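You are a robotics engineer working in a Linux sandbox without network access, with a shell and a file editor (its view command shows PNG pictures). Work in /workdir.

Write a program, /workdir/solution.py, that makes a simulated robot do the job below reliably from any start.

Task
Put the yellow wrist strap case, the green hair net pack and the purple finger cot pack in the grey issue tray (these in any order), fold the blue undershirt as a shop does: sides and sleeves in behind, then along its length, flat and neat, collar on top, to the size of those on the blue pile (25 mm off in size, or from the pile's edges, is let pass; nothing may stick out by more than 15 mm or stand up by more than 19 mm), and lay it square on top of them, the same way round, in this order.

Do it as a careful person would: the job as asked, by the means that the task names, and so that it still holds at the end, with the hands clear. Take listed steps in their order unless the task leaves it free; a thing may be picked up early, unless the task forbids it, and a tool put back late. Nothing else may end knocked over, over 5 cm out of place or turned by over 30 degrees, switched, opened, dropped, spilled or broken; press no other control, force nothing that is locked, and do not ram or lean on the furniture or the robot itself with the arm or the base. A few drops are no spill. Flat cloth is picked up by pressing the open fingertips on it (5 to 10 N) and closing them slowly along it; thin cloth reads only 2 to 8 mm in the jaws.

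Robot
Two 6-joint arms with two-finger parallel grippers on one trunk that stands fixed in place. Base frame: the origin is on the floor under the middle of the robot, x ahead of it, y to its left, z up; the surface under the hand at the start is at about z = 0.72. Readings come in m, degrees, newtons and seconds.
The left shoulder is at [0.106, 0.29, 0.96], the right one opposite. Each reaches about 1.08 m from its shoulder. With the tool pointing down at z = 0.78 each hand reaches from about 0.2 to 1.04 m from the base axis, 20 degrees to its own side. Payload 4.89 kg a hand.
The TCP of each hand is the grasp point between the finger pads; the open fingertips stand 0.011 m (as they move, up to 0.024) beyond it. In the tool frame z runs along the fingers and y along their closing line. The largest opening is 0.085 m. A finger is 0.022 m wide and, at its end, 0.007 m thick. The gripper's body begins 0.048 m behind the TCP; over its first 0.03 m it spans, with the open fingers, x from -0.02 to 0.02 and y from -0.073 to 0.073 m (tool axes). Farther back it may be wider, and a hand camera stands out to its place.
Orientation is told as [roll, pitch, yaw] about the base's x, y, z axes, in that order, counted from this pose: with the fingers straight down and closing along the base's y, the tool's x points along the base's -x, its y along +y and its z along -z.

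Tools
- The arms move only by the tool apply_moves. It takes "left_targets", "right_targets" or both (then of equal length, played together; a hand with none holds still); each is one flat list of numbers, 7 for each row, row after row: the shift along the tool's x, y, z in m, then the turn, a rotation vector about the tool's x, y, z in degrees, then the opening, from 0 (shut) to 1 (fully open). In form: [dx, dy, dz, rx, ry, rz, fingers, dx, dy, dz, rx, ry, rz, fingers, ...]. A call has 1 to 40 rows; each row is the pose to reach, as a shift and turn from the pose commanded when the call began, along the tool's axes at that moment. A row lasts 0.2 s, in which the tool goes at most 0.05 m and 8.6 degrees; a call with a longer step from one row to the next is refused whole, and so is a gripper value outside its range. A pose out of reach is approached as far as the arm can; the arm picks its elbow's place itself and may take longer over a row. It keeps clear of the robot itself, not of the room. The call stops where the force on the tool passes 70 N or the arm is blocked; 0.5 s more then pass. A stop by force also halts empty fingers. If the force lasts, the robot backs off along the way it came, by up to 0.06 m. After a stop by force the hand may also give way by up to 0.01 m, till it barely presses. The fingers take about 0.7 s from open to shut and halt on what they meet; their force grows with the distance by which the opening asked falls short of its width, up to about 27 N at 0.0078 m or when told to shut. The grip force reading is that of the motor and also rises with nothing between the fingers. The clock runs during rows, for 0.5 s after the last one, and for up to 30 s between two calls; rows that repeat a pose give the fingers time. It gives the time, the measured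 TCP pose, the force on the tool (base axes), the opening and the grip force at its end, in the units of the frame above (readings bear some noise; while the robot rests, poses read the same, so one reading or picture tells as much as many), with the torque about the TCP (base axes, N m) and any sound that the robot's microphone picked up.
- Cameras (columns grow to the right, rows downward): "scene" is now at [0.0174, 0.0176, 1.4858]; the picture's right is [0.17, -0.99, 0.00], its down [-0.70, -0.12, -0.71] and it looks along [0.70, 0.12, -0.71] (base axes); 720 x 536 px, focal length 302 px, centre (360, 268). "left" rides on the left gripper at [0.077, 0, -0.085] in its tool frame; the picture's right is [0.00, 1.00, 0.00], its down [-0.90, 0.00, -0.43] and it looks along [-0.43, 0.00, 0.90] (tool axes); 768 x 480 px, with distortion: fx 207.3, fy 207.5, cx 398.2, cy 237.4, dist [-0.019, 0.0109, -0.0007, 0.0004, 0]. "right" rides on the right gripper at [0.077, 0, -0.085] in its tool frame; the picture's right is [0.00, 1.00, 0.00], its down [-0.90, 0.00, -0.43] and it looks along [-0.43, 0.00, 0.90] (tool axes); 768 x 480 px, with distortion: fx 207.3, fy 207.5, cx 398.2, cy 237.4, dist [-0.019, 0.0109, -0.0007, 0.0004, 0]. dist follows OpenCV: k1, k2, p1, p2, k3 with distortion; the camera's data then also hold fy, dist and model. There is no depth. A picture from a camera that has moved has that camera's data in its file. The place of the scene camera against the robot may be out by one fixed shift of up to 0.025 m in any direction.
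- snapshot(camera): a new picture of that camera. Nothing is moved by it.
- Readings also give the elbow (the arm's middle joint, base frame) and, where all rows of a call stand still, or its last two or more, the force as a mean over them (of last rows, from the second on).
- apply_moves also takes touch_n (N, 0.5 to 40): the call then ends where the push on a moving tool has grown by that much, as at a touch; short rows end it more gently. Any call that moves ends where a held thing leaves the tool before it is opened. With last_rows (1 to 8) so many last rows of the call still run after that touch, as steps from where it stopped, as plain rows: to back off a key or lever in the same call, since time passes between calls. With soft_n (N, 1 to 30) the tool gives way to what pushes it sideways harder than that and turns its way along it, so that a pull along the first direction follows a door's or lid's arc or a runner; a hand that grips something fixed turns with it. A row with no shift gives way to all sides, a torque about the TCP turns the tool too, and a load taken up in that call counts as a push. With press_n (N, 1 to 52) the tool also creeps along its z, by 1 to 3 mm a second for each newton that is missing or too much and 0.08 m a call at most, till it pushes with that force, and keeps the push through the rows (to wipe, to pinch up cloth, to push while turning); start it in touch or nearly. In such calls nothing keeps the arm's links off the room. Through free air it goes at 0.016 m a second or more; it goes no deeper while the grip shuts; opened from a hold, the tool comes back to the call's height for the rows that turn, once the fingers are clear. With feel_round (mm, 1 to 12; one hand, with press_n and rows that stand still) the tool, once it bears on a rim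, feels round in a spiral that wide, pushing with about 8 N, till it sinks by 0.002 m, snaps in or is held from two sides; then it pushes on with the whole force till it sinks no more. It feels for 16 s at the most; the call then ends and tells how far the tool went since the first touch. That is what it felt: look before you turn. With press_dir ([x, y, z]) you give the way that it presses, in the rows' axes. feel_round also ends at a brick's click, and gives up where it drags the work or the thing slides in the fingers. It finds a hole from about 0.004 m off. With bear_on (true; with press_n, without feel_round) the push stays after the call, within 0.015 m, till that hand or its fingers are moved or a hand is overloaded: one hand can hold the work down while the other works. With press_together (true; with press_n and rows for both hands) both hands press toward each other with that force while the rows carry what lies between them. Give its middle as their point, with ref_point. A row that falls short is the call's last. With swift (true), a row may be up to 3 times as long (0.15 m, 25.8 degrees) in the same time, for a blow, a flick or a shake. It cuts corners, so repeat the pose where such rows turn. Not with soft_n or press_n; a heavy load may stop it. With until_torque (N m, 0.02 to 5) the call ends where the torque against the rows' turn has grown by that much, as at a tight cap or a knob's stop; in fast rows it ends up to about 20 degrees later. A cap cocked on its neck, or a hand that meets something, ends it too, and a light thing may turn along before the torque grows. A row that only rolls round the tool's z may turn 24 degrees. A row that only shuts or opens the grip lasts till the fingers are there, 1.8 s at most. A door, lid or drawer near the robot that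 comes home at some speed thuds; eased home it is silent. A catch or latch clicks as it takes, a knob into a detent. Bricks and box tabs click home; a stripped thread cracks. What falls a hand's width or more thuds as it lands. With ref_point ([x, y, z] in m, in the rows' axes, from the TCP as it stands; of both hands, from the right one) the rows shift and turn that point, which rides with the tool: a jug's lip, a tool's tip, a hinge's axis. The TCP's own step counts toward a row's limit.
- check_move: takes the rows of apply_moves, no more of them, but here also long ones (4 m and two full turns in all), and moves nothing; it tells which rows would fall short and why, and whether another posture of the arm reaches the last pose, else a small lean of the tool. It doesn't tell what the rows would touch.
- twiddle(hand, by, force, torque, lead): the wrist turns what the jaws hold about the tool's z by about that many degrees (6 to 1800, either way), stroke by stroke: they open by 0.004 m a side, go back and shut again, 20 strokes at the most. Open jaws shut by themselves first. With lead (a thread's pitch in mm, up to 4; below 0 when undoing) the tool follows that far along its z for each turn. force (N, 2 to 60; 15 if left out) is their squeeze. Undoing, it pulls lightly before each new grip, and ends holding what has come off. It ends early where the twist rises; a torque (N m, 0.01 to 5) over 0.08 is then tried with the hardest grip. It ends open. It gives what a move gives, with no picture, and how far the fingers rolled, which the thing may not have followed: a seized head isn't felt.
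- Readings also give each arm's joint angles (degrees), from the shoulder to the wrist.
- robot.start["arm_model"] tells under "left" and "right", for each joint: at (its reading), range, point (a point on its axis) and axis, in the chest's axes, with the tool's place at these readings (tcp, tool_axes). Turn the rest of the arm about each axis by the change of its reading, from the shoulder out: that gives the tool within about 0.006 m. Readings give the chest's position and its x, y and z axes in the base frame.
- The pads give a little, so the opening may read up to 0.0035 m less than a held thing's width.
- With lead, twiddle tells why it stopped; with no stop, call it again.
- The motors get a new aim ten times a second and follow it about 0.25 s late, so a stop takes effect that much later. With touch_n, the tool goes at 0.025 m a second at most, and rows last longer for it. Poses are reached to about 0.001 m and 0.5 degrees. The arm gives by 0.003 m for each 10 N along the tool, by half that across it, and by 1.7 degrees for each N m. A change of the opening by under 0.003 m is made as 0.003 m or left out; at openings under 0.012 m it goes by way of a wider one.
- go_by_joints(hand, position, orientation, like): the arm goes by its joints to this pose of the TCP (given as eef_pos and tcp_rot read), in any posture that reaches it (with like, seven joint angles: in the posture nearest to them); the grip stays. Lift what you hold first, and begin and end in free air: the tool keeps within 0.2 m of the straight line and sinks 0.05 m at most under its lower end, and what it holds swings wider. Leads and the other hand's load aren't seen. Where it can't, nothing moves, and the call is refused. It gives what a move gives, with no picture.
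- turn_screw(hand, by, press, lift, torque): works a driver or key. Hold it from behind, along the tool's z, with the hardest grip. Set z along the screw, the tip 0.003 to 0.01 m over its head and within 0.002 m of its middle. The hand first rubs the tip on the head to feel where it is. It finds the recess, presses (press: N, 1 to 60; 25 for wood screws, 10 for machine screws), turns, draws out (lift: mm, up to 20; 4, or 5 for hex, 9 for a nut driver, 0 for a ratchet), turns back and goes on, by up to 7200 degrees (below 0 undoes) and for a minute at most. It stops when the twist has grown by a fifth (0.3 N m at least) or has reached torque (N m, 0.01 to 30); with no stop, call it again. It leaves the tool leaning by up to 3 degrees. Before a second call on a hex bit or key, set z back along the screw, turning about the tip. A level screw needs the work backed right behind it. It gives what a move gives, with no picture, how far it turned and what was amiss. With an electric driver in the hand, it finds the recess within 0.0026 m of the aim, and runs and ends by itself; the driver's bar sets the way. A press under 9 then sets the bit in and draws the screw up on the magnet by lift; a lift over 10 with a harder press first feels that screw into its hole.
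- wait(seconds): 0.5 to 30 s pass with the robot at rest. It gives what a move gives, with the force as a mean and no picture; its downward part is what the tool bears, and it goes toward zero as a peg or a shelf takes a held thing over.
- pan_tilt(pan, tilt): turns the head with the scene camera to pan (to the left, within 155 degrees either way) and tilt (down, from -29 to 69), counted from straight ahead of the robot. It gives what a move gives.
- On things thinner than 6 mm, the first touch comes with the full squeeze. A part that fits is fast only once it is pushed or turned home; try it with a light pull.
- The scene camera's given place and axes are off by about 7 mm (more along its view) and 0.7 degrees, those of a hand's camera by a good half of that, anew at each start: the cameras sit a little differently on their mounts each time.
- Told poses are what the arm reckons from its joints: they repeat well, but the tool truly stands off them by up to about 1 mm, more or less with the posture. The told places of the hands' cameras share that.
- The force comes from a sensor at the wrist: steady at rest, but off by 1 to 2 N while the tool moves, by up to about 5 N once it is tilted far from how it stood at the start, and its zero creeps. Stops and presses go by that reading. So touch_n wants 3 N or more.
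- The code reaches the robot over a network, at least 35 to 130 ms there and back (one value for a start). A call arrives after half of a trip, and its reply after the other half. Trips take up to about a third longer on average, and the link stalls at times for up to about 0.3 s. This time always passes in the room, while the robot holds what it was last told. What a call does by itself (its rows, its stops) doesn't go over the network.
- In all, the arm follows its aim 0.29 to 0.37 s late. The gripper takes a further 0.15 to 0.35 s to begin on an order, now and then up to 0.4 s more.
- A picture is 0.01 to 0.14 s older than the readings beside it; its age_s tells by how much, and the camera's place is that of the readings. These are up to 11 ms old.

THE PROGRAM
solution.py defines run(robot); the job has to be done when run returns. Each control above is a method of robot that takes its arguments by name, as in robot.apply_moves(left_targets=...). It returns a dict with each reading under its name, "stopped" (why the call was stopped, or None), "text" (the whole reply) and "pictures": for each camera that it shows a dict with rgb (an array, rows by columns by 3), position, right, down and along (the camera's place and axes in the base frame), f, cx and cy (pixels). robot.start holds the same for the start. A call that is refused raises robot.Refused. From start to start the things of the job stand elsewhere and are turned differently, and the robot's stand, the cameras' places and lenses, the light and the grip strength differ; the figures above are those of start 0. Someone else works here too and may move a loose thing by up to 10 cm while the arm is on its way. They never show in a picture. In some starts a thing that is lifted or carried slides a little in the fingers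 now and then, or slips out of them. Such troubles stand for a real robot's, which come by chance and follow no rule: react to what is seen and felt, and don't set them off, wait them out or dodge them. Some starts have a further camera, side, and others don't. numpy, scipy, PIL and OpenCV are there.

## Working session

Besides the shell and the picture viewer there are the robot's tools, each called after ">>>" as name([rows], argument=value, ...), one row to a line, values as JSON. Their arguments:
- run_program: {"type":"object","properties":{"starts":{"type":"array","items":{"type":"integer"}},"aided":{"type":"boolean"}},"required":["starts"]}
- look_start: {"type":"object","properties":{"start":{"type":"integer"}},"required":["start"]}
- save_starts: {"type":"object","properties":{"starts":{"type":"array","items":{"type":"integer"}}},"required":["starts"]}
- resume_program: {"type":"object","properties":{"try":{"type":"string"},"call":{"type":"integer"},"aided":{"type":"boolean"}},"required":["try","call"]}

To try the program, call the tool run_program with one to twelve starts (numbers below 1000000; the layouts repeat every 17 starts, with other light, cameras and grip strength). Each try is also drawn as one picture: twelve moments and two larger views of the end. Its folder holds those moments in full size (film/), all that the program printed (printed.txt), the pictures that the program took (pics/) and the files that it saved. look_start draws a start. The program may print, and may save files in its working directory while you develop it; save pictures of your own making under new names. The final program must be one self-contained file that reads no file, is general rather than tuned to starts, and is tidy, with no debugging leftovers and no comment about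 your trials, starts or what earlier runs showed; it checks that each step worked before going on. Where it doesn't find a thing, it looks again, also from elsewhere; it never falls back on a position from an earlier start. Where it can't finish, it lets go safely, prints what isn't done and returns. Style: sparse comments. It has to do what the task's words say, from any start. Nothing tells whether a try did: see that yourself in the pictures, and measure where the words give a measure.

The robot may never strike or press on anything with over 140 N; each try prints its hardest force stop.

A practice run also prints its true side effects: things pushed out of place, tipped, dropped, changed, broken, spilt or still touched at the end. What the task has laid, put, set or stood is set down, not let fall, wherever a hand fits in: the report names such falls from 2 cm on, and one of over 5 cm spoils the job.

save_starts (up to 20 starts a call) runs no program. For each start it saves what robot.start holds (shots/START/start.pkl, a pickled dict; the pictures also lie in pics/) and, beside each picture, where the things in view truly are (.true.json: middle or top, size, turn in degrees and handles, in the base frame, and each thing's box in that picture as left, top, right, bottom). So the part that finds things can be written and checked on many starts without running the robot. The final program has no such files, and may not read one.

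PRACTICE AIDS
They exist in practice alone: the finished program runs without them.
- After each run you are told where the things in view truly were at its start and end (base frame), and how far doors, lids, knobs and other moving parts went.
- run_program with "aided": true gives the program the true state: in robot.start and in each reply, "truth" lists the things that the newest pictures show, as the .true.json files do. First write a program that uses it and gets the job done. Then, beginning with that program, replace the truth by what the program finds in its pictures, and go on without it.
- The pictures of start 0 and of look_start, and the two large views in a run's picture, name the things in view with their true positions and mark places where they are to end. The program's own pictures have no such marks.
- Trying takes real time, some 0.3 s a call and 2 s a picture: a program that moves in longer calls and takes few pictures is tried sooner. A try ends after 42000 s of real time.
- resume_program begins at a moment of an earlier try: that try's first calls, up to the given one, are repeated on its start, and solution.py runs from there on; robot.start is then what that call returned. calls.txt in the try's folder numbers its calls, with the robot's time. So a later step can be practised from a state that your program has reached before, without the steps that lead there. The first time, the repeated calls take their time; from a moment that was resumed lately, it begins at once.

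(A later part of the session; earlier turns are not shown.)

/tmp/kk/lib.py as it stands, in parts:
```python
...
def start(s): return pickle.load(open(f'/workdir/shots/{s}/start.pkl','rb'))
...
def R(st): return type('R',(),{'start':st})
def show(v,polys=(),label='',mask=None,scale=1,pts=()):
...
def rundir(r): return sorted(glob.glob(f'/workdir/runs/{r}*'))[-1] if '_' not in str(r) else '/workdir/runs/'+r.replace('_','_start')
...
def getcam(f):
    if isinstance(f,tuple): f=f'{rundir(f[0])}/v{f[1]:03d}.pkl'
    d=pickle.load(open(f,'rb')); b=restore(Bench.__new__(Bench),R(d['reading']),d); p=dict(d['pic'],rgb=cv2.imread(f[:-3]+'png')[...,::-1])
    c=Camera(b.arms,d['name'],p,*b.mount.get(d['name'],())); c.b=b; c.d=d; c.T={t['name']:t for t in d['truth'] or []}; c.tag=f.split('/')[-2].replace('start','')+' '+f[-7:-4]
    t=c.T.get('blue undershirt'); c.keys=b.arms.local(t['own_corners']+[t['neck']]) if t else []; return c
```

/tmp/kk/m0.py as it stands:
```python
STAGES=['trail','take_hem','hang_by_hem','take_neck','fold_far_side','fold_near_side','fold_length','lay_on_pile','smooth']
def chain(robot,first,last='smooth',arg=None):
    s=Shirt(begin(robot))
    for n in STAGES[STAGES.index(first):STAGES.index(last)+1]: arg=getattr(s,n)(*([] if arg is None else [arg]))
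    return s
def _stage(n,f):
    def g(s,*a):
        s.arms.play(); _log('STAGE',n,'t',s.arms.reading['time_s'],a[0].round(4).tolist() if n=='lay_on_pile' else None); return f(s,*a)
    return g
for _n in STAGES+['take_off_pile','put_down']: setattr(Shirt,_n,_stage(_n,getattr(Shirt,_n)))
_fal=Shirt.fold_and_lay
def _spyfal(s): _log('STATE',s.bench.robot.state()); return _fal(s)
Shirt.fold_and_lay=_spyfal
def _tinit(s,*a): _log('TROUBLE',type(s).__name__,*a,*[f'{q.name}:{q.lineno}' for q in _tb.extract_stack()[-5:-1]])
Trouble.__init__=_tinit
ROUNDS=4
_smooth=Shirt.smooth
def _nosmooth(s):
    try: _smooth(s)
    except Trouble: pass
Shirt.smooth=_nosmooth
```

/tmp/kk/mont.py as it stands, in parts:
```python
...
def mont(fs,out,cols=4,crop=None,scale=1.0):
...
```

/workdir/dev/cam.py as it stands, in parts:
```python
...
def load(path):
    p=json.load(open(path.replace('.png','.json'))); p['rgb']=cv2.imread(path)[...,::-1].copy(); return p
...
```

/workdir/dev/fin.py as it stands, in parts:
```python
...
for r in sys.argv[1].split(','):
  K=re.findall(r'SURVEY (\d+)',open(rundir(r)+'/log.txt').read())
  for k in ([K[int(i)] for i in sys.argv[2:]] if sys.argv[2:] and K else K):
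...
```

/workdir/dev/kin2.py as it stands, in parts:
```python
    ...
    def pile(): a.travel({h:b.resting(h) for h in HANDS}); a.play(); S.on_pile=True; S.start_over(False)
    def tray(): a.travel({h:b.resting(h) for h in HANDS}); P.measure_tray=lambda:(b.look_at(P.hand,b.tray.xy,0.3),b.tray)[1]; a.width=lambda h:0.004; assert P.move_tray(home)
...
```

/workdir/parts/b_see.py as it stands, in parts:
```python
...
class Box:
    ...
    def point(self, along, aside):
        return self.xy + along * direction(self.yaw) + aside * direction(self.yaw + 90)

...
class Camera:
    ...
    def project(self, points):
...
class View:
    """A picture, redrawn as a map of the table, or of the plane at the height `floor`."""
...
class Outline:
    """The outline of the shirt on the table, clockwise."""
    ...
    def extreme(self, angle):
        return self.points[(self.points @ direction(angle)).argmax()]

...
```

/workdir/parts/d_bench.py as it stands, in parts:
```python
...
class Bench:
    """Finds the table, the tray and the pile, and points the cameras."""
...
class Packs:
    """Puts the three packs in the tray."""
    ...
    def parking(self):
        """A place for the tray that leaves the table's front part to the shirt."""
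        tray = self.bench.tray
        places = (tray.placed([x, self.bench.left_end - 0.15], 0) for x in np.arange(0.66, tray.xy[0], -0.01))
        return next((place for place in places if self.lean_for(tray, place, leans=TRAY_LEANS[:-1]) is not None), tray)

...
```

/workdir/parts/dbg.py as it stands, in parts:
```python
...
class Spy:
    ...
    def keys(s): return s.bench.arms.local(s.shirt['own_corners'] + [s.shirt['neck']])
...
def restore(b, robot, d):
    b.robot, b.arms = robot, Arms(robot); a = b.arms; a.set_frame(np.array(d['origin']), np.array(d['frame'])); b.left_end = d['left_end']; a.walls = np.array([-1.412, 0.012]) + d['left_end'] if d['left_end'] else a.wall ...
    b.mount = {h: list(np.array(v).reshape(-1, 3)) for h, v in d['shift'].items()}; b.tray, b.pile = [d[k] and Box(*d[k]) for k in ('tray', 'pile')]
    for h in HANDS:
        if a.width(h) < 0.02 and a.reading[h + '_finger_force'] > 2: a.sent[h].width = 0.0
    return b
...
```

View /workdir/v/b.png

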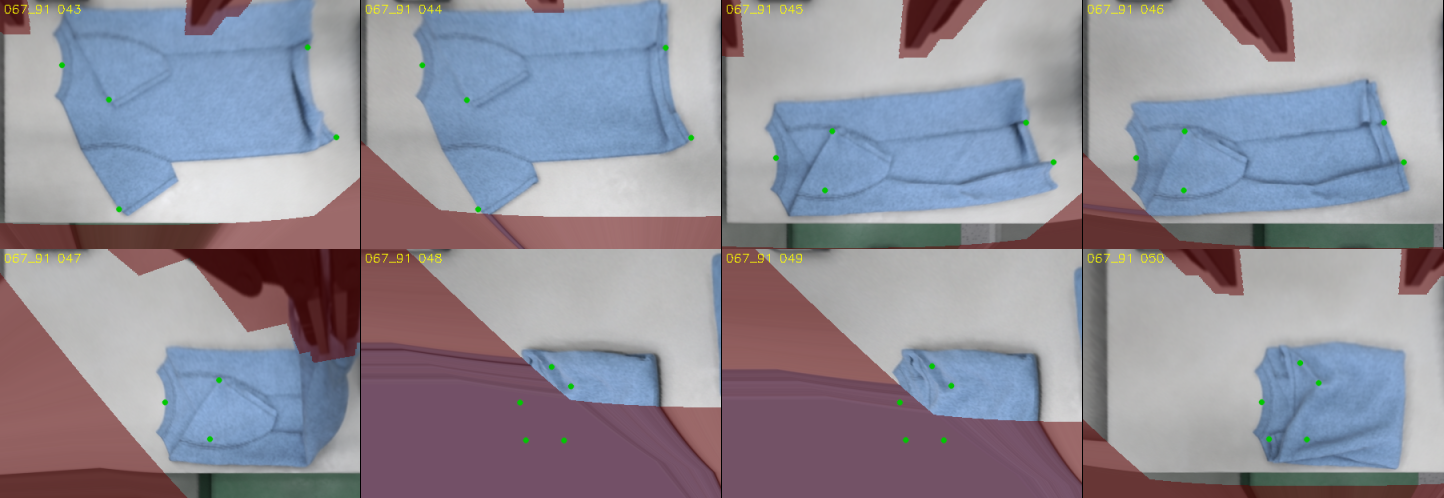

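View /workdir/v/a.png

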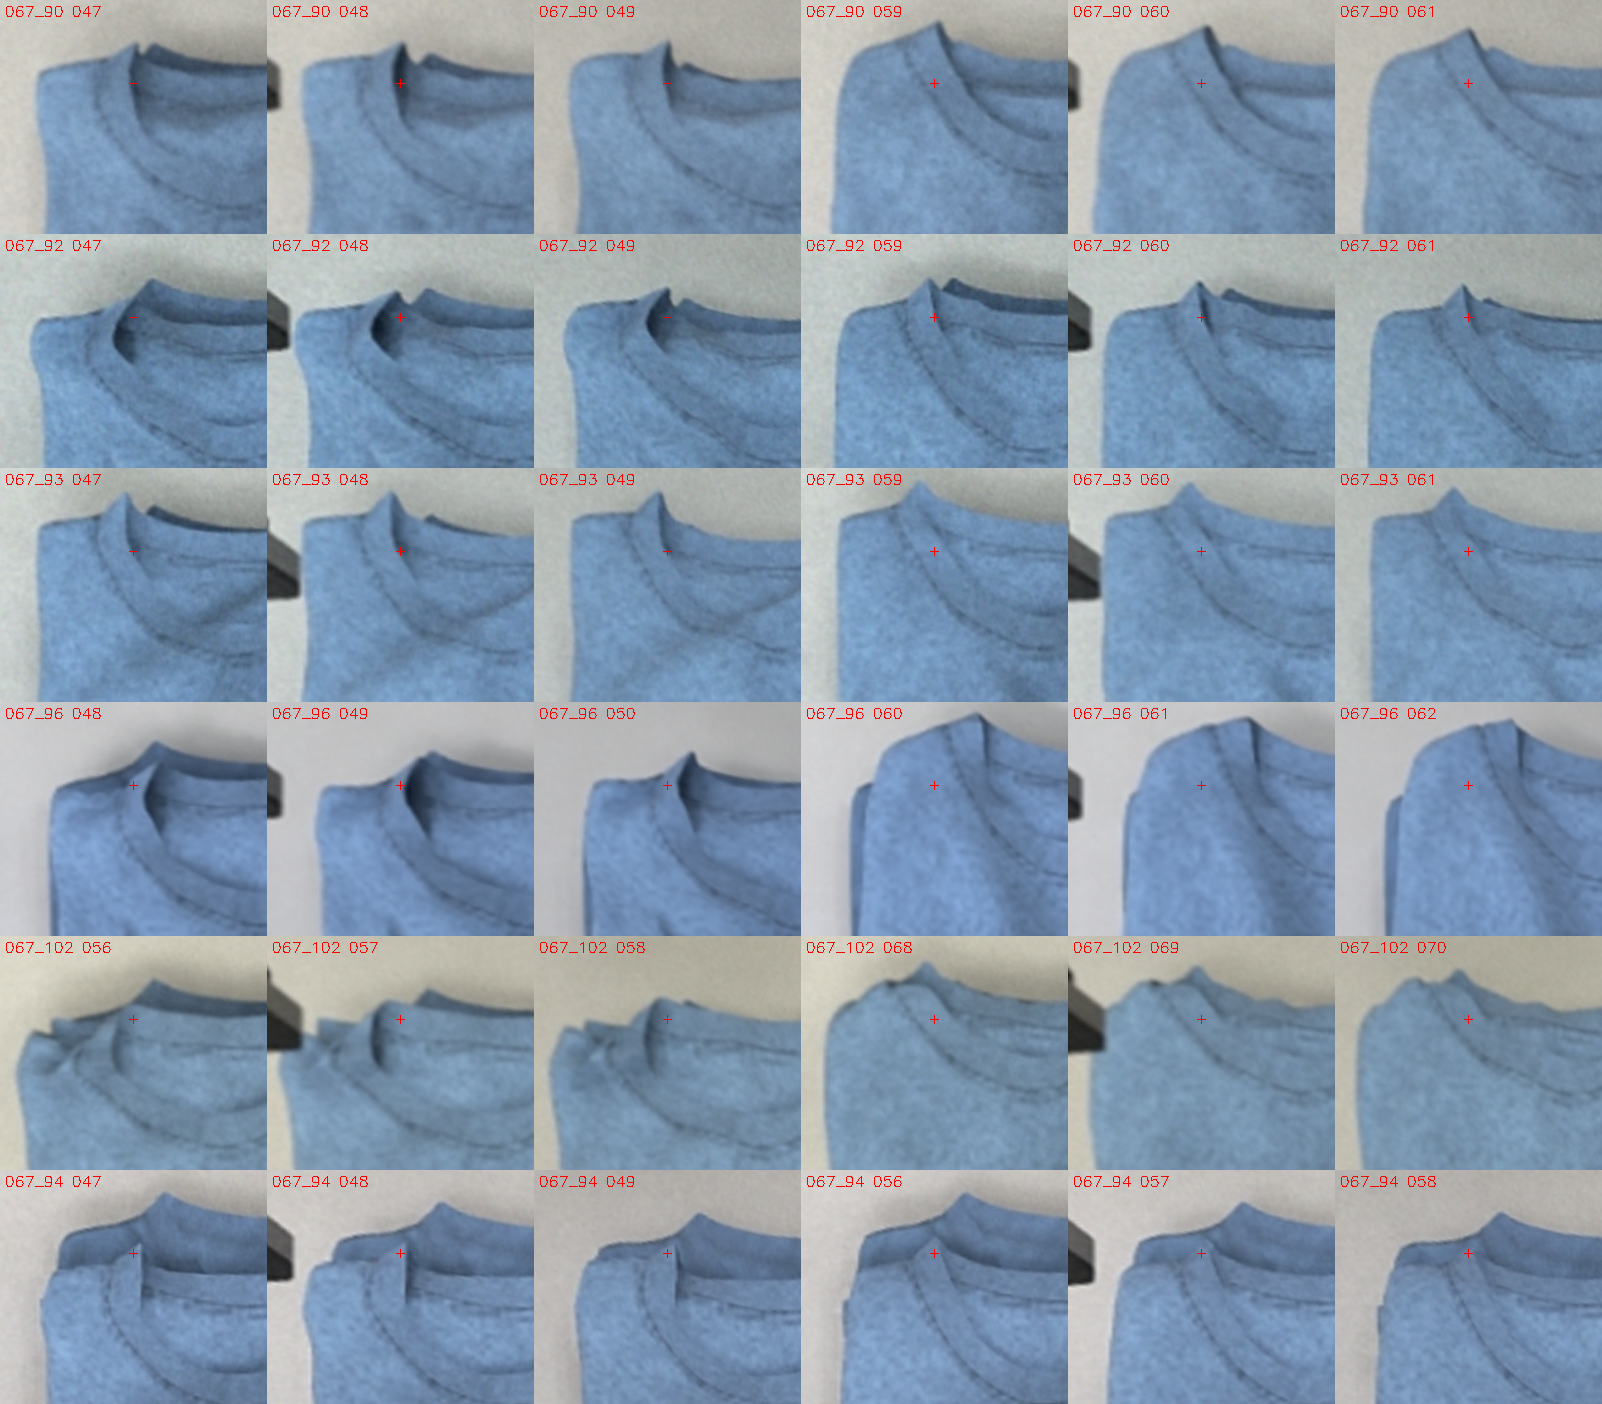

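```bash
cd /workdir/dev && cat > t2.py <<'EOF'
from lib import *
import re
ims=[]
for r in sys.argv[1].split(','):
  K=re.findall(r'SURVEY (\d+)',open(rundir(r)+'/log.txt').read())
  for k in (K[0],K[int(sys.argv[2])]):
    for i in (2,1,0):
        c=getcam((r,int(k)-i)); p=c.b.pile; cells=np.moveaxis(np.mgrid[0.2:0.06:-0.0006,-0.01:-0.17:-0.0006],0,-1)
        a=cv2.remap(np.float32(c.picture['rgb']),c.project(np.insert(p.point(cells[...,:1],cells[...,1:]),2,p.height+0.025,axis=2)),None,cv2.INTER_CUBIC); a=np.uint8((a*150/np.median(a[...,1])).clip(0,255))[...,::-1].copy()
        cv2.putText(a,c.tag,(4,16),0,0.5,(0,0,255),1); ims.append(a)
mont(ims,'/workdir/v/a.png',6,scale=0.9)
EOF
python t2.py 067_90,067_92,067_93,067_96,067_100 -3
python - <<'EOF'
import re,glob
for d in sorted(glob.glob('../runs/06[3-7]_start*')):
    t=open(d+'/log.txt').read()
    for seg in t.split('STAGE lay_on_pile')[1:]:
        seg=seg.split('STAGE')[0]
        w=[tuple(round(float(x)*1e3,1) for x in re.findall(r' w([\d.]+)',l)) for l in seg.splitlines() if l.startswith('#')]
        print(d[8:],[x for x in w if len(x)==2 and max(x)<14])
EOF
```

```text
063_start46 [(8.0, 6.8), (7.2, 3.6), (7.2, 3.6)]
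063_start51 [(6.5, 8.3), (6.5, 6.5), (6.5, 6.5)]
063_start52 [(7.2, 6.8), (7.2, 6.8), (6.8, 6.5)]
063_start53 [(7.8, 4.1), (7.8, 6.7), (7.0, 5.2), (7.0, 5.2)]
063_start59 [(6.3, 6.9), (5.3, 6.3), (5.3, 5.9)]
064_start57 [(6.4, 8.0), (4.4, 6.8), (4.0, 6.4)]
064_start60 [(8.5, 4.5), (8.5, 2.7), (8.5, 8.0), (8.0, 6.7), (8.0, 6.7)]
064_start61 [(7.6, 6.5), (7.2, 4.3), (6.7, 4.3)]
064_start62 [(8.0, 4.8), (7.6, 6.9), (7.6, 6.4), (7.6, 6.4)]
064_start63 [(5.8, 6.7), (7.0, 6.4), (7.0, 6.1), (7.0, 6.1)]
064_start67 [(7.0, 5.8), (7.0, 6.7), (6.7, 5.1), (6.7, 5.1)]
064_start68 [(8.4, 8.0), (8.0, 8.0), (8.0, 7.6)]
064_start69 [(8.0, 8.4), (7.3, 7.7), (7.3, 7.3)]
064_start70 [(6.8, 2.0), (6.8, 4.8), (6.8, 6.1), (6.5, 5.4), (6.5, 5.1)]
064_start71 [(8.3, 8.3), (7.3, 6.3), (7.3, 6.3)]
065_start76 [(6.7, 4.8), (6.7, 6.7), (6.7, 6.4), (6.4, 6.4)]
065_start77 [(7.2, 4.4), (7.2, 7.2), (7.6, 5.2), (7.2, 4.8)]
065_start79 [(8.5, 6.4), (7.6, 5.5), (0.0, 5.3)]
065_start83 [(7.7, 6.4), (7.7, 6.4), (7.7, 5.9)]
065_start84 [(6.4, 6.4), (6.0, 6.0), (5.6, 6.0)]
065_start85 [(8.0, 7.6), (7.2, 4.4), (7.6, 4.4)]
065_start86 [(8.1, 8.5), (7.5, 6.8), (7.5, 6.8)]
065_start86 [(7.2, 7.5), (6.8, 7.2), (6.4, 7.2)]
065_start87 [(7.3, 7.7), (7.3, 6.8), (6.8, 6.4)]
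065_start88 [(9.2, 7.2), (8.8, 6.8), (8.4, 6.4)]
067_start100 [(8.9, 7.3), (8.3, 7.3), (7.9, 6.9)]
067_start101 [(8.2, 5.9), (8.2, 6.6), (8.2, 6.2), (7.4, 6.2)]
067_start101 [(8.6, 3.9), (8.6, 5.9), (8.2, 6.2), (8.2, 5.9), (8.2, 5.5)]
067_start102 [(7.1, 8.0), (6.4, 6.4), (6.4, 6.4)]
067_start104 [(4.3, 6.2), (7.4, 5.9), (7.0, 8.2), (6.6, 7.4), (6.6, 7.0)]
067_start90 [(7.2, 4.8), (7.2, 8.1), (6.9, 7.5), (6.9, 7.2)]
067_start91 [(4.1, 6.4), (5.5, 5.2), (4.3, 6.1)]
067_start92 [(6.7, 6.4), (6.7, 4.0), (6.7, 4.0)]
067_start93 [(6.0, 6.8), (4.8, 6.0), (4.8, 6.0)]
067_start94 [(4.4, 4.7), (7.2, 7.6), (6.8, 6.8), (6.5, 6.5)]
067_start95 [(8.0, 8.0), (7.6, 7.1), (7.1, 7.1)]
067_start96 [(9.2, 6.9), (7.6, 6.4), (7.1, 6.4)]
067_start97 [(7.7, 8.4), (7.2, 7.2), (7.2, 7.2)]
```

View /workdir/v/a.png

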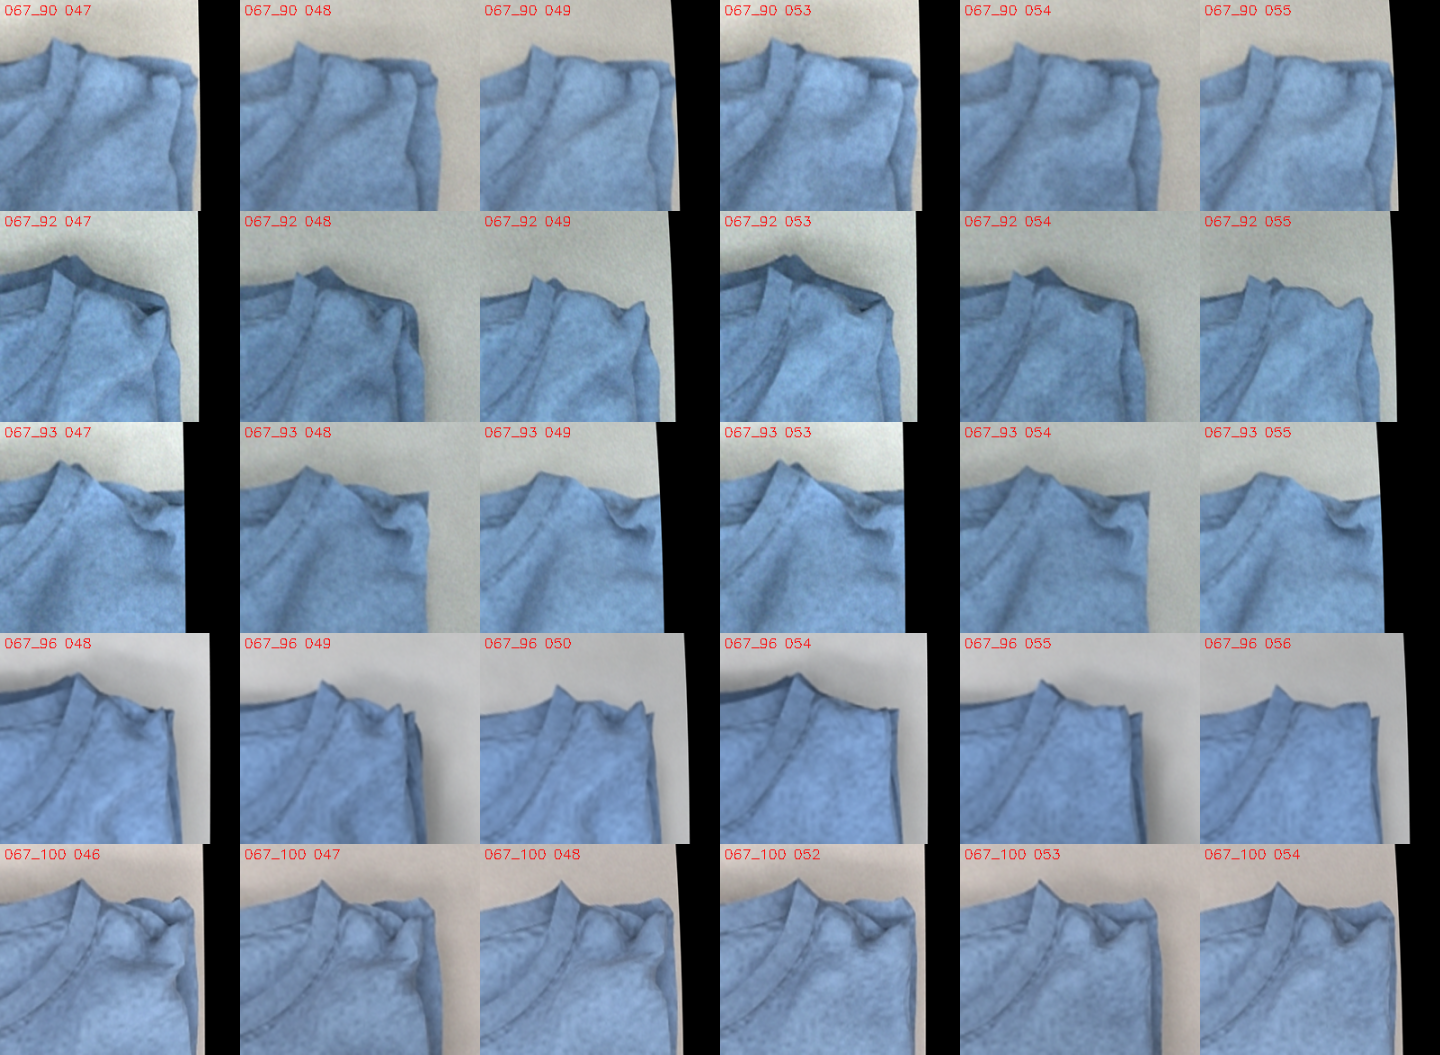

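```bash
cd /workdir/dev && python pk.py 067_90,067_91,067_92,067_93,067_94,067_95,067_96,067_97,067_100,067_101,067_102,067_104; cat pk.py; cat kin.py
```

```text
"""pk.py runs: the packet before its pick-up"""
from lib import *
import re
ims=[]
for r in sys.argv[1].split(','):
    txt=open(rundir(r)+'/log.txt').read()
    if 'STAGE lay_on_pile' not in txt: continue
    t=txt.split('STAGE lay_on_pile')[-1]; sh=np.array(eval(t.split('\n')[0].split(' ',3)[3])); k=re.findall(r'snap v(\d+) left',t)
    c=getcam((r,int(k[0]))); n=sh.mean(0); o=Outline(View(c),c.b.pile); p=Box.around(o.view.before(o.points,0.012),0.03)
    v=View(c,x=(n[0]-0.18,n[0]+0.18),y=(n[1]-0.38,n[1]+0.08),step=0.001,floor=0.012)
    w=re.findall(r'w(0\.0\d+) \|r.*w(0\.0[01]\d*) ',t.split('STAGE')[0])
    ims.append(show(v,[sh],c.tag+'\n%.3f x %.3f  w %s'%(p.length,p.width,w[:1]),pts=[v.behind(p[:2],p[2]-c.eye[2]+v.eye[2]) for p in c.keys]))
mont(ims,'/workdir/v/b.png',4 if len(ims)>6 else 3,scale=1)
"""kin.py [layouts] [first stage]: the shirt's moves on a kinematic dummy with recorded outlines"""
from lib import *
import os,copy,traceback
LAY=pickle.load(open('layouts.pkl','rb')); TD=TOOL_DOWN
class Dummy:
    def __init__(s,st): s.start=s.l=dict(st,stopped=None)
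    def apply_moves(s,**kw):
        l=dict(s.l)
        for h in HANDS:
            if h+'_targets' in kw:
                q=np.array(kw[h+'_targets'][-7:]); n=len(kw[h+'_targets'])//7; A=Rotation.from_euler('xyz',l[h+'_tcp_rot'],degrees=True).as_matrix()@TD
                if 'touch_n' in kw: q[:3]*=0.2 if globals().get('n')=='hang_by_hem' else 0.6
                l[h+'_eef_pos']=l[h+'_eef_pos']+A@q[:3]; l[h+'_tcp_rot']=Rotation.from_matrix(A@Rotation.from_rotvec(q[3:6],degrees=True).as_matrix()@TD).as_euler('xyz',degrees=True)
                l[h+'_gripper_width']=round(max(q[6]*0.085,0.009),4); l[h+'_wrist_force']=np.array([0,0,8.])
        l['time_s']=round(l['time_s']+0.5+0.2*n,1); s.l=l; return l
REC={}; ERR={}
ROUTE=os.environ.get('ROUTE','a')
def diag(S,name):
    S.nd=getattr(S,'nd',0)+(name=='scene'); k=('065_86',36) if S.nd==0 else {'a':('065_86',37,38),'b':('065_80',42,44),'c':('065_86',54,55),'d':('065_78',42,43),'e':('065_76',55,57)}[ROUTE[S.nd-1]]
    k=(k[0],k[1] if name=='scene' else k[-1])
    return moved(k,[0,S.mid_y-rec(k)[2]])
def rec(k):
    if k not in REC: c=getcam(k if isinstance(k,tuple) else ('038_18',k)); REC[k]=View(c),c.b.pile,Shirt(c.b).mid_y
    return REC[k]
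def moved(k,d,cut=None):
    v,p,_=rec(k); v=copy.copy(v)
    if cut is not None: v.cool=np.where(v.grid[...,1]<cut,0,v.cool)
    v.cool=np.where(v.covered_by(p,0.02),0,v.cool); d=np.float32(d); v.grid=v.grid+d; v.corner=v.corner+d; v.eye=v.eye+at(d,0); return v
exec(open('m0.py').read().split('def chain')[0])
if __name__=='__main__':
  for s in eval(sys.argv[1]) if sys.argv[1:] else [*range(13),15,16]:
    d=LAY[s]; b=restore(Bench.__new__(Bench),Dummy(start(s)),d); a=b.arms; b.tray=Packs(b).parking(); a.travel({h:b.resting(h) for h in HANDS}); a.play(); S=Shirt(b); out=[]; open('log.txt','w')
    def look(name,**w):
        dy=[0,S.mid_y-0.011]; r=name=='right'
        if 'shift' in sys._getframe(1).f_locals: S.shift=-max(0,sys._getframe(1).f_locals['shift'])
        return {'trail':lambda:moved(22,d['heap']-LAY[1]['heap']),'take_hem':lambda:diag(S,name),'take_neck':lambda:moved(('066_85',41),[0,S.mid_y-rec(('066_85',41))[2]+float(os.environ.get('DY',0))]),'fold_far_side':lambda:moved(26+r,dy),'fold_near_side':lambda:moved(28+r,dy),'fold_length':lambda:moved(30+r,[0,dy[1]+getattr(S,'shift',0)]),'lay_on_pile':lambda:moved(30,[0,dy[1]+getattr(S,'shift',0)],0.015)}[n]()
    b.look=look; b.measure_pile=lambda:None; arg=None; t0=time.time()
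    for n in STAGES[STAGES.index((sys.argv+['trail']*2)[2] if len(sys.argv)>2 else 'trail'):int(os.environ.get('LAST',-1))]:
        try: arg=getattr(S,n)(*([120,0.61 if ROUTE=='a' else 0.74] if n=='trail' else [] if arg is None else [arg])); a.play()
        except Trouble as e:
            out.append((n,[f'{q.name}:{q.lineno-OFF}' if q.name in STAGES else q.name for OFF in [sum(len(open(f).readlines()) for f in sorted(glob.glob('/workdir/parts/[a-e]_*.py')))] for q in traceback.extract_tb(e.__traceback__)[1:4]],str(e)[:45],open('log.txt').read().split('] ',1)[-1].replace('array','').replace(' ','').strip())); open('log.txt','w')
            if n in('fold_length','lay_on_pile'): break
            b.robot.l=dict(start(s),stopped=None); a.reading=b.robot.l; a.queue={h:[] for h in HANDS}; a.set_frame(a.origin,a.frame)
    for o in out: ERR.setdefault(str(o[1:3]),[o[3][:170]]).append(s)
  for k,v in ERR.items(): print(ROUTE,k,*v)
```

View /workdir/v/b.png

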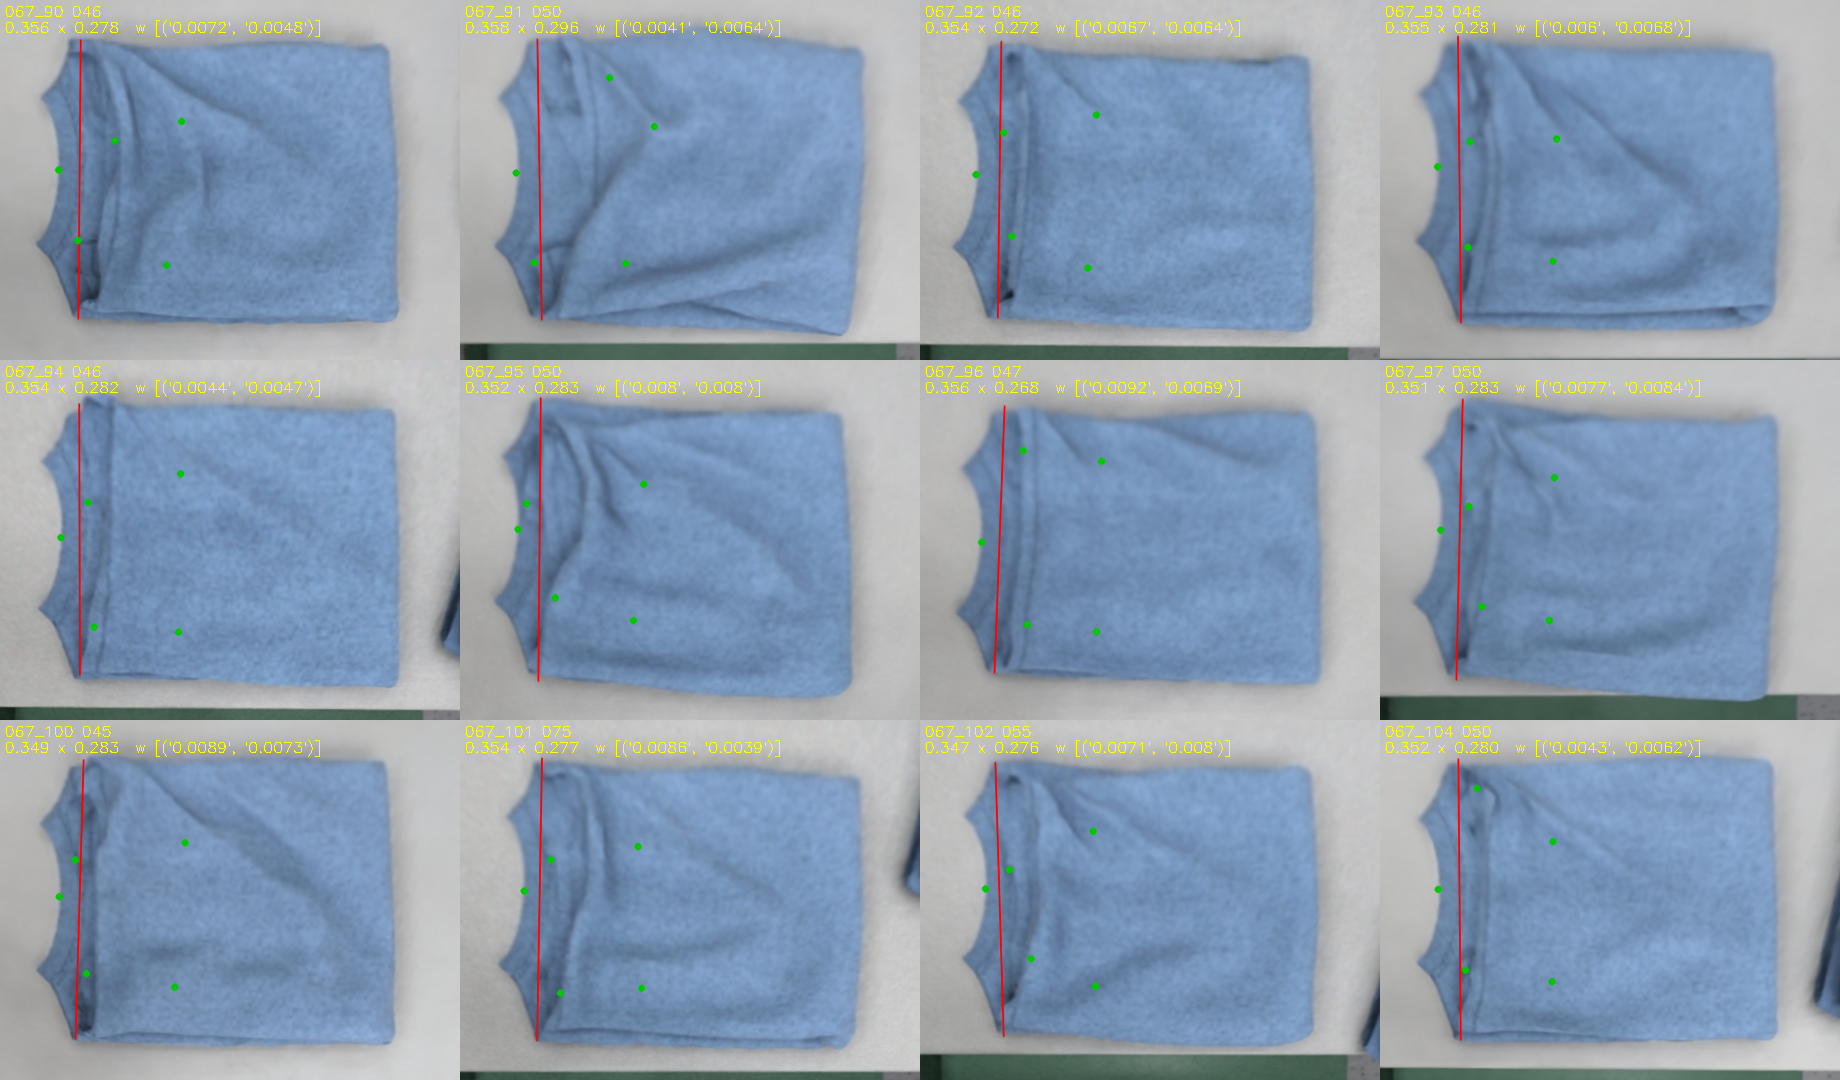

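```bash
cd /workdir/dev && python - <<'EOF'
import re,glob
o=[]
for d in sorted(glob.glob('../runs/06[3-7]_start*')):
    t=open(d+'/log.txt').read()
    for seg in t.split('STAGE fold_length')[1:]:
        seg=seg.split('STAGE')[0]
        w=[tuple(round(float(x)*1e3,1) for x in re.findall(r' w([\d.]+)',l)) for l in seg.splitlines() if l.startswith('#')]
        o.append(d[9:].replace('start','')+str([x for x in w if len(x)==2 and max(x)<14][:1])[1:-1].replace(' ',''))
print(*o)
EOF
cat st.py rd.py; python - <<'EOF'
from lib import *
import re
ims=[]
for r in '90 91 92 93 94 95 96 97 100 101 102 104'.split():
    r='067_'+r; t=open(rundir(r)+'/log.txt').read().split('STAGE fold_length')[-1]; k=re.findall(r'snap v(\d+) right',t)
    c=getcam((r,int(k[0]))); o=Outline(View(c),c.b.pile); n=(o.extreme(225)+o.extreme(-45))/2
    v=View(c,x=(n[0]-0.17,n[0]+0.17),y=(n[1]-0.06,n[1]+0.18),step=0.001,floor=0.005); ims.append(show(v,[],c.tag))
mont(ims,'/workdir/v/b.png',6,scale=1)
EOF
```

```text
63_46(3.2,4.0) 63_51(3.1,7.5) 63_52(4.2,4.2) 63_53(2.2,6.3) 63_59(6.9,4.0) 64_57(3.6,6.8) 64_60(3.2,6.0) 64_61(3.6,4.0) 64_62(3.6,7.1) 64_63(3.5,5.1) 64_67(3.8,3.8) 64_68(2.8,3.6) 64_69(3.5,7.3) 64_70(4.8,4.1) 64_71(3.3,7.3) 65_76(2.9,6.1) 65_77(2.8,6.4) 65_79(3.2,6.9) 65_83(3.5,5.5) 65_84(4.4,6.8) 65_85(5.2,7.2) 65_86(3.2,3.2) 65_86(3.2,5.2) 65_87(3.3,6.4) 65_88(2.7,3.6) 67_100(3.6,5.6) 67_101(3.1,3.1) 67_101(3.1,3.5) 67_102(3.2,4.4) 67_104(3.5,3.1) 67_90(3.3,4.5) 67_91(3.2,2.0) 67_92(3.2,3.2) 67_93(2.4,2.8) 67_94(4.0,4.7) 67_95(3.2,6.4) 67_96(3.2,3.2) 67_97(4.3,6.7)
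"""st.py runs stage n [skip] [scale]: n snaps from that stage on, a row a run"""
from lib import *
import re
ims=[]; n=int(sys.argv[3]); A=sys.argv[4:]+['','']; skip=int(A[0] or 0)
for r in sys.argv[1].split(','):
    txt=open(rundir(r)+'/log.txt').read(); K=re.findall(r'snap v(\d+)',txt.split('STAGE '+sys.argv[2],1)[1])[skip:skip+n]
    for k in K:
        c=getcam((r,int(k)))
        if c.name=='scene':
            u=c.project(np.array([0.25,c.b.pile.corners()[:,1].max()+0.36,0.05])); f=c.picture['f']; im=cv2.getRectSubPix(cv2.resize(np.ascontiguousarray(c.picture['rgb'][...,::-1]),None,fx=450/f,fy=450/f),(450,310),tuple((u*450/f).tolist())); cv2.putText(im,c.tag,(4,16),0,0.5,(0,255,255),1)
        else:
            y=c.b.pile.corners()[:,1].max(); v=View(c,x=(-0.06,0.56),y=(y,y+0.9)); im=show(v,[],c.tag,pts=[v.behind(p[:2],p[2]) for p in c.keys if p[2]<0.2])
        ims.append(im)
    ims+=[np.zeros((9,9,3),np.uint8)]*(n-len(K))
mont(ims,'/workdir/v/b.png',int(__import__('os').environ.get('COLS',n if n>3 else 6)),scale=float(A[1] or 0.65))
"""rd.py run [first round] [last round] [cols] [scale]: the snaps of each round, keys named"""
from lib import *
import re
A=sys.argv[2:]+['']*4; ims=[]; cols=int(A[2] or 6); NM=['H1','H2','S2','S1','N']
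for r in sys.argv[1].split(','):
  rounds=open(rundir(r)+'/log.txt').read().split('STAGE trail')[1:]
  for i,t in list(enumerate(rounds))[int(A[0] or 0):int(A[1] or 99)+1]:
    st='trail'; n=0
    for l in t.split('\n'):
        if l.startswith('STAGE'): st=l.split()[1]
        m=re.match(r'  snap v(\d+)',l)
        if st in('fold_length','put_down'): break
        if not m: continue
        n+=1
        if n==1: continue
        c=getcam((r,int(m.group(1)))); y=c.b.pile.corners()[:,1].max(); a=c.b.arms; held=''
        for h in HANDS:
            if 0.0008<a.width(h)<0.015 and len(c.keys):
                q=a.measured(h); d=np.linalg.norm(c.keys-q.p-0.02*q.axes[:,2],axis=1); held+=' %s=%s%+d'%(h[0],NM[d.argmin()],d.min()*100)
        v=View(c,x=(-0.06,0.56),y=(y-0.05,y+0.85)); im=show(v,[],f'{c.tag} r{i} {st}\n{held}')
        for p,nm in zip(c.keys,NM):
            q=(v.behind(p[:2],min(p[2],0.2))-v.corner)/v.step; u=(int(im.shape[1]-q[1]),int(im.shape[0]-q[0])); cv2.circle(im,u,3,(0,0,255),-1); cv2.putText(im,nm,(u[0]+4,u[1]-3),0,0.5,(0,0,200),1)
        ims.append(im)
mont(ims,'/workdir/v/b.png',cols,scale=float(A[3] or 0.7))
```

View /workdir/v/b.png

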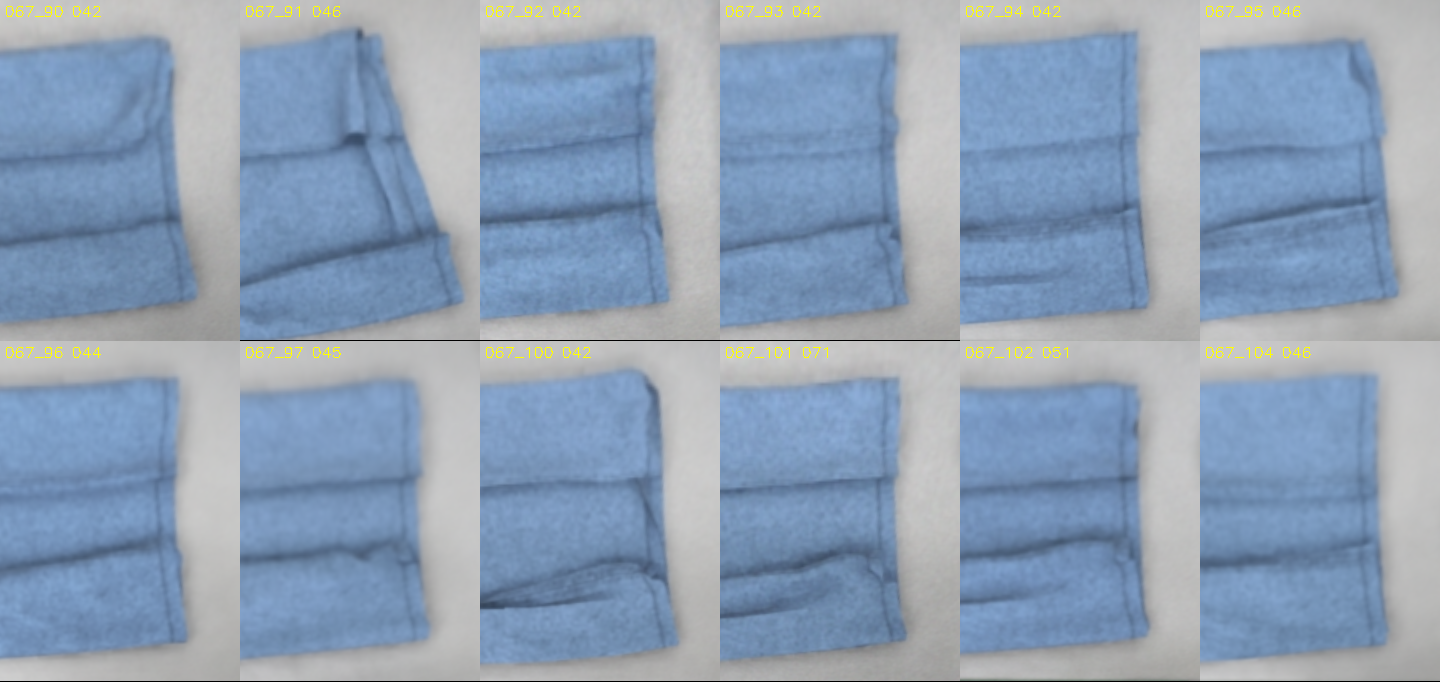

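```bash
cd /workdir/dev && python - <<'EOF'
from lib import *
LAY=pickle.load(open('layouts.pkl','rb'))
for s,d in LAY.items():
    b=restore(Bench.__new__(Bench),R(start(s)),d); a=b.arms; p=Packs(b); k=p.parking()
    print(s,'L',a.base['left'][:2].round(2),'R',a.base['right'][:2].round(2),'end %.3f'%b.left_end,'pile',b.pile.xy.round(2),round(b.pile.yaw),'tray',b.tray.xy.round(2),'park',k.xy.round(2),'heap',np.round(d['heap'],2),p.hand)
ims=[]
for s in (13,14):
    ims.append(cv2.imread(f'/workdir/shots/{s}/pics/000_scene.png'))
mont(ims,'/workdir/v/a.png',2,scale=1)
EOF
ls ../runs | grep -E "start(13|14|30|31|47|48|64|65|81|82)$"; ls ../runs/067_start90 | grep -v "^v"; ls ../runs/067_start90/film | head -20
```

```text
0 L [-0.49  0.42] R [-0.5  -0.42] end 0.575 pile [ 0.32 -0.51] -19 tray [0.49 0.24] park [0.61 0.42] heap [ 0.19 -0.09] left
1 L [-0.44  0.42] R [-0.44 -0.42] end 0.575 pile [ 0.36 -0.51] -2 tray [0.45 0.36] park [0.66 0.42] heap [ 0.29 -0.05] left
2 L [-0.5   0.42] R [-0.49 -0.42] end 0.625 pile [ 0.28 -0.4 ] -13 tray [0.37 0.46] park [0.61 0.48] heap [ 0.25 -0.08] left
3 L [-0.44  0.42] R [-0.45 -0.42] end 0.575 pile [ 0.31 -0.56] 0 tray [0.49 0.28] park [0.66 0.42] heap [ 0.22 -0.17] left
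4 L [-0.4   0.42] R [-0.4  -0.42] end 0.625 pile [ 0.3 -0.5] -3 tray [0.43 0.4 ] park [0.66 0.48] heap [ 0.23 -0.03] left
5 L [-0.4   0.42] R [-0.4  -0.42] end 0.625 pile [ 0.29 -0.38] -5 tray [0.44 0.27] park [0.66 0.48] heap [0.19 0.01] left
6 L [-0.4   0.42] R [-0.4  -0.42] end 0.625 pile [ 0.37 -0.41] 2 tray [0.45 0.41] park [0.66 0.48] heap [ 0.26 -0.01] left
7 L [-0.45  0.42] R [-0.45 -0.42] end 0.575 pile [ 0.23 -0.46] 0 tray [0.37 0.27] park [0.66 0.42] heap [ 0.22 -0.15] left
8 L [-0.4   0.42] R [-0.4  -0.42] end 0.625 pile [ 0.33 -0.45] -18 tray [0.44 0.36] park [0.66 0.48] heap [ 0.32 -0.07] left
9 L [-0.44  0.42] R [-0.45 -0.42] end 0.575 pile [ 0.3  -0.46] -17 tray [0.39 0.33] park [0.66 0.42] heap [ 0.26 -0.12] left
10 L [-0.4   0.42] R [-0.4  -0.42] end 0.625 pile [ 0.27 -0.56] 7 tray [0.44 0.41] park [0.66 0.48] heap [0.28 0.02] left
11 L [-0.4   0.42] R [-0.4  -0.42] end 0.625 pile [ 0.28 -0.44] 17 tray [0.49 0.35] park [0.66 0.48] heap [0.27 0.01] left
12 L [-0.44  0.42] R [-0.45 -0.42] end 0.575 pile [ 0.29 -0.57] 18 tray [0.38 0.33] park [0.66 0.42] heap [ 0.2  -0.14] left
13 L [-0.72  0.34] R [-0.12 -0.25] end 0.575 pile [ 0.31 -0.57] -5 tray [0.42 0.27] park [0.66 0.42] heap [ 0.26 -0.05] right
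14 L [-0.82  0.34] R [-0.22 -0.25] end 0.625 pile [ 0.29 -0.57] 5 tray [0.38 0.33] park [0.6  0.48] heap [ 0.25 -0.07] right
15 L [-0.4   0.42] R [-0.4  -0.42] end 0.675 pile [ 0.25 -0.39] 12 tray [0.42 0.38] park [0.66 0.52] heap [ 0.3  -0.01] left
16 L [-0.4   0.42] R [-0.4  -0.42] end 0.675 pile [ 0.35 -0.36] -16 tray [0.38 0.36] park [0.66 0.52] heap [0.29 0.07] left
063_start47
063_start48
calls.txt
film
film.png
log.txt
pics
printed.txt
solution.py
00_0s.png
01_21s.png
02_40s.png
03_64s.png
04_90s.png
05_110s.png
06_137s.png
07_163s.png
08_205s.png
09_259s.png
10_313s.png
11_370s.png
```

View /workdir/v/a.png

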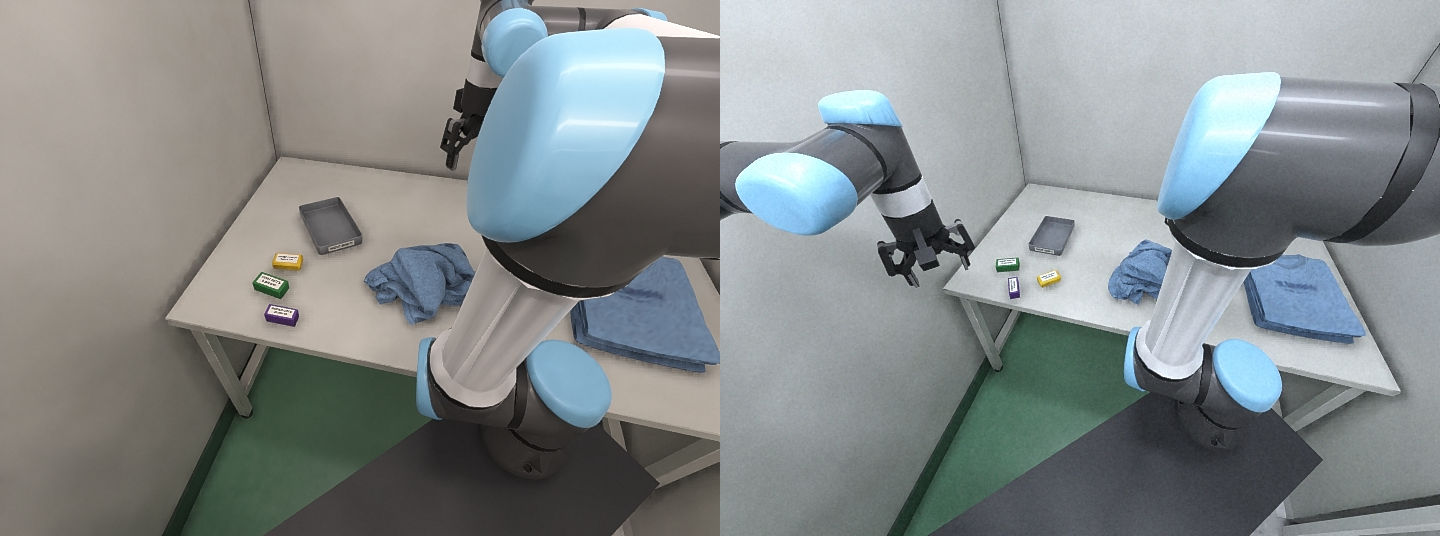

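```bash
cd /workdir/dev && cat > tru.py <<'EOF'
"""tru.py batch [survey index]: the true shirt against the true pile"""
from lib import *
import re
for n,d in enumerate(sorted(glob.glob(f'../runs/{sys.argv[1]}_start*'))):
    r=d[8:].replace('start',''); K=re.findall(r'SURVEY (\d+)',open(d+'/log.txt').read())
    if not K: continue
    c=getcam((r,int(K[int((sys.argv+[-1])[2])])-1)); t=c.T['blue undershirt']; P=[q for k,q in c.T.items() if k.startswith('folded')]
    if n==0: print(t); print(P)
    print(r,t.get('size'),t.get('yaw'),t['top_z'],[(q['size'],q['yaw'],q['top_z']) for q in P[-1:]],'seen pile %.3f %.3f h %.4f'%(c.b.pile.length,c.b.pile.width,c.b.pile.height), (c.keys[:,2]*1000-58).round())
EOF
python tru.py 067 -3
```

```text
{'name': 'blue undershirt', 'centre': [0.733, -0.391, 0.791], 'corners': [[0.631, -0.559, 0.784], [0.935, -0.47, 0.796], [0.86, -0.216, 0.78], [0.551, -0.296, 0.796]], 'top_z': 0.816, 'own_corners': [[0.868, -0.296, 0.782], [0.903, -0.429, 0.789], [0.737, -0.388, 0.784], [0.76, -0.43, 0.796]], 'lies_open': 0.28, 'neck': [0.893, -0.338, 0.791]}
[{'name': 'folded blue undershirt', 'centre': [0.751, -0.371, 0.729], 'size': [0.286, 0.372, 0.02], 'yaw': -78.0, 'tilt': 0, 'foot_top_z': [0.716, 0.742]}]Traceback (most recent call last):
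  File "/workdir/dev/tru.py", line 9, in <module>
    print(r,t.get('size'),t.get('yaw'),t['top_z'],[(q['size'],q['yaw'],q['top_z']) for q in P[-1:]],'seen pile %.3f %.3f h %.4f'%(c.b.pile.length,c.b.pile.width,c.b.pile.height), (c.keys[:,2]*1000-58).round())
                                                                       ~^^^^^^^^^
KeyError: 'top_z'
```

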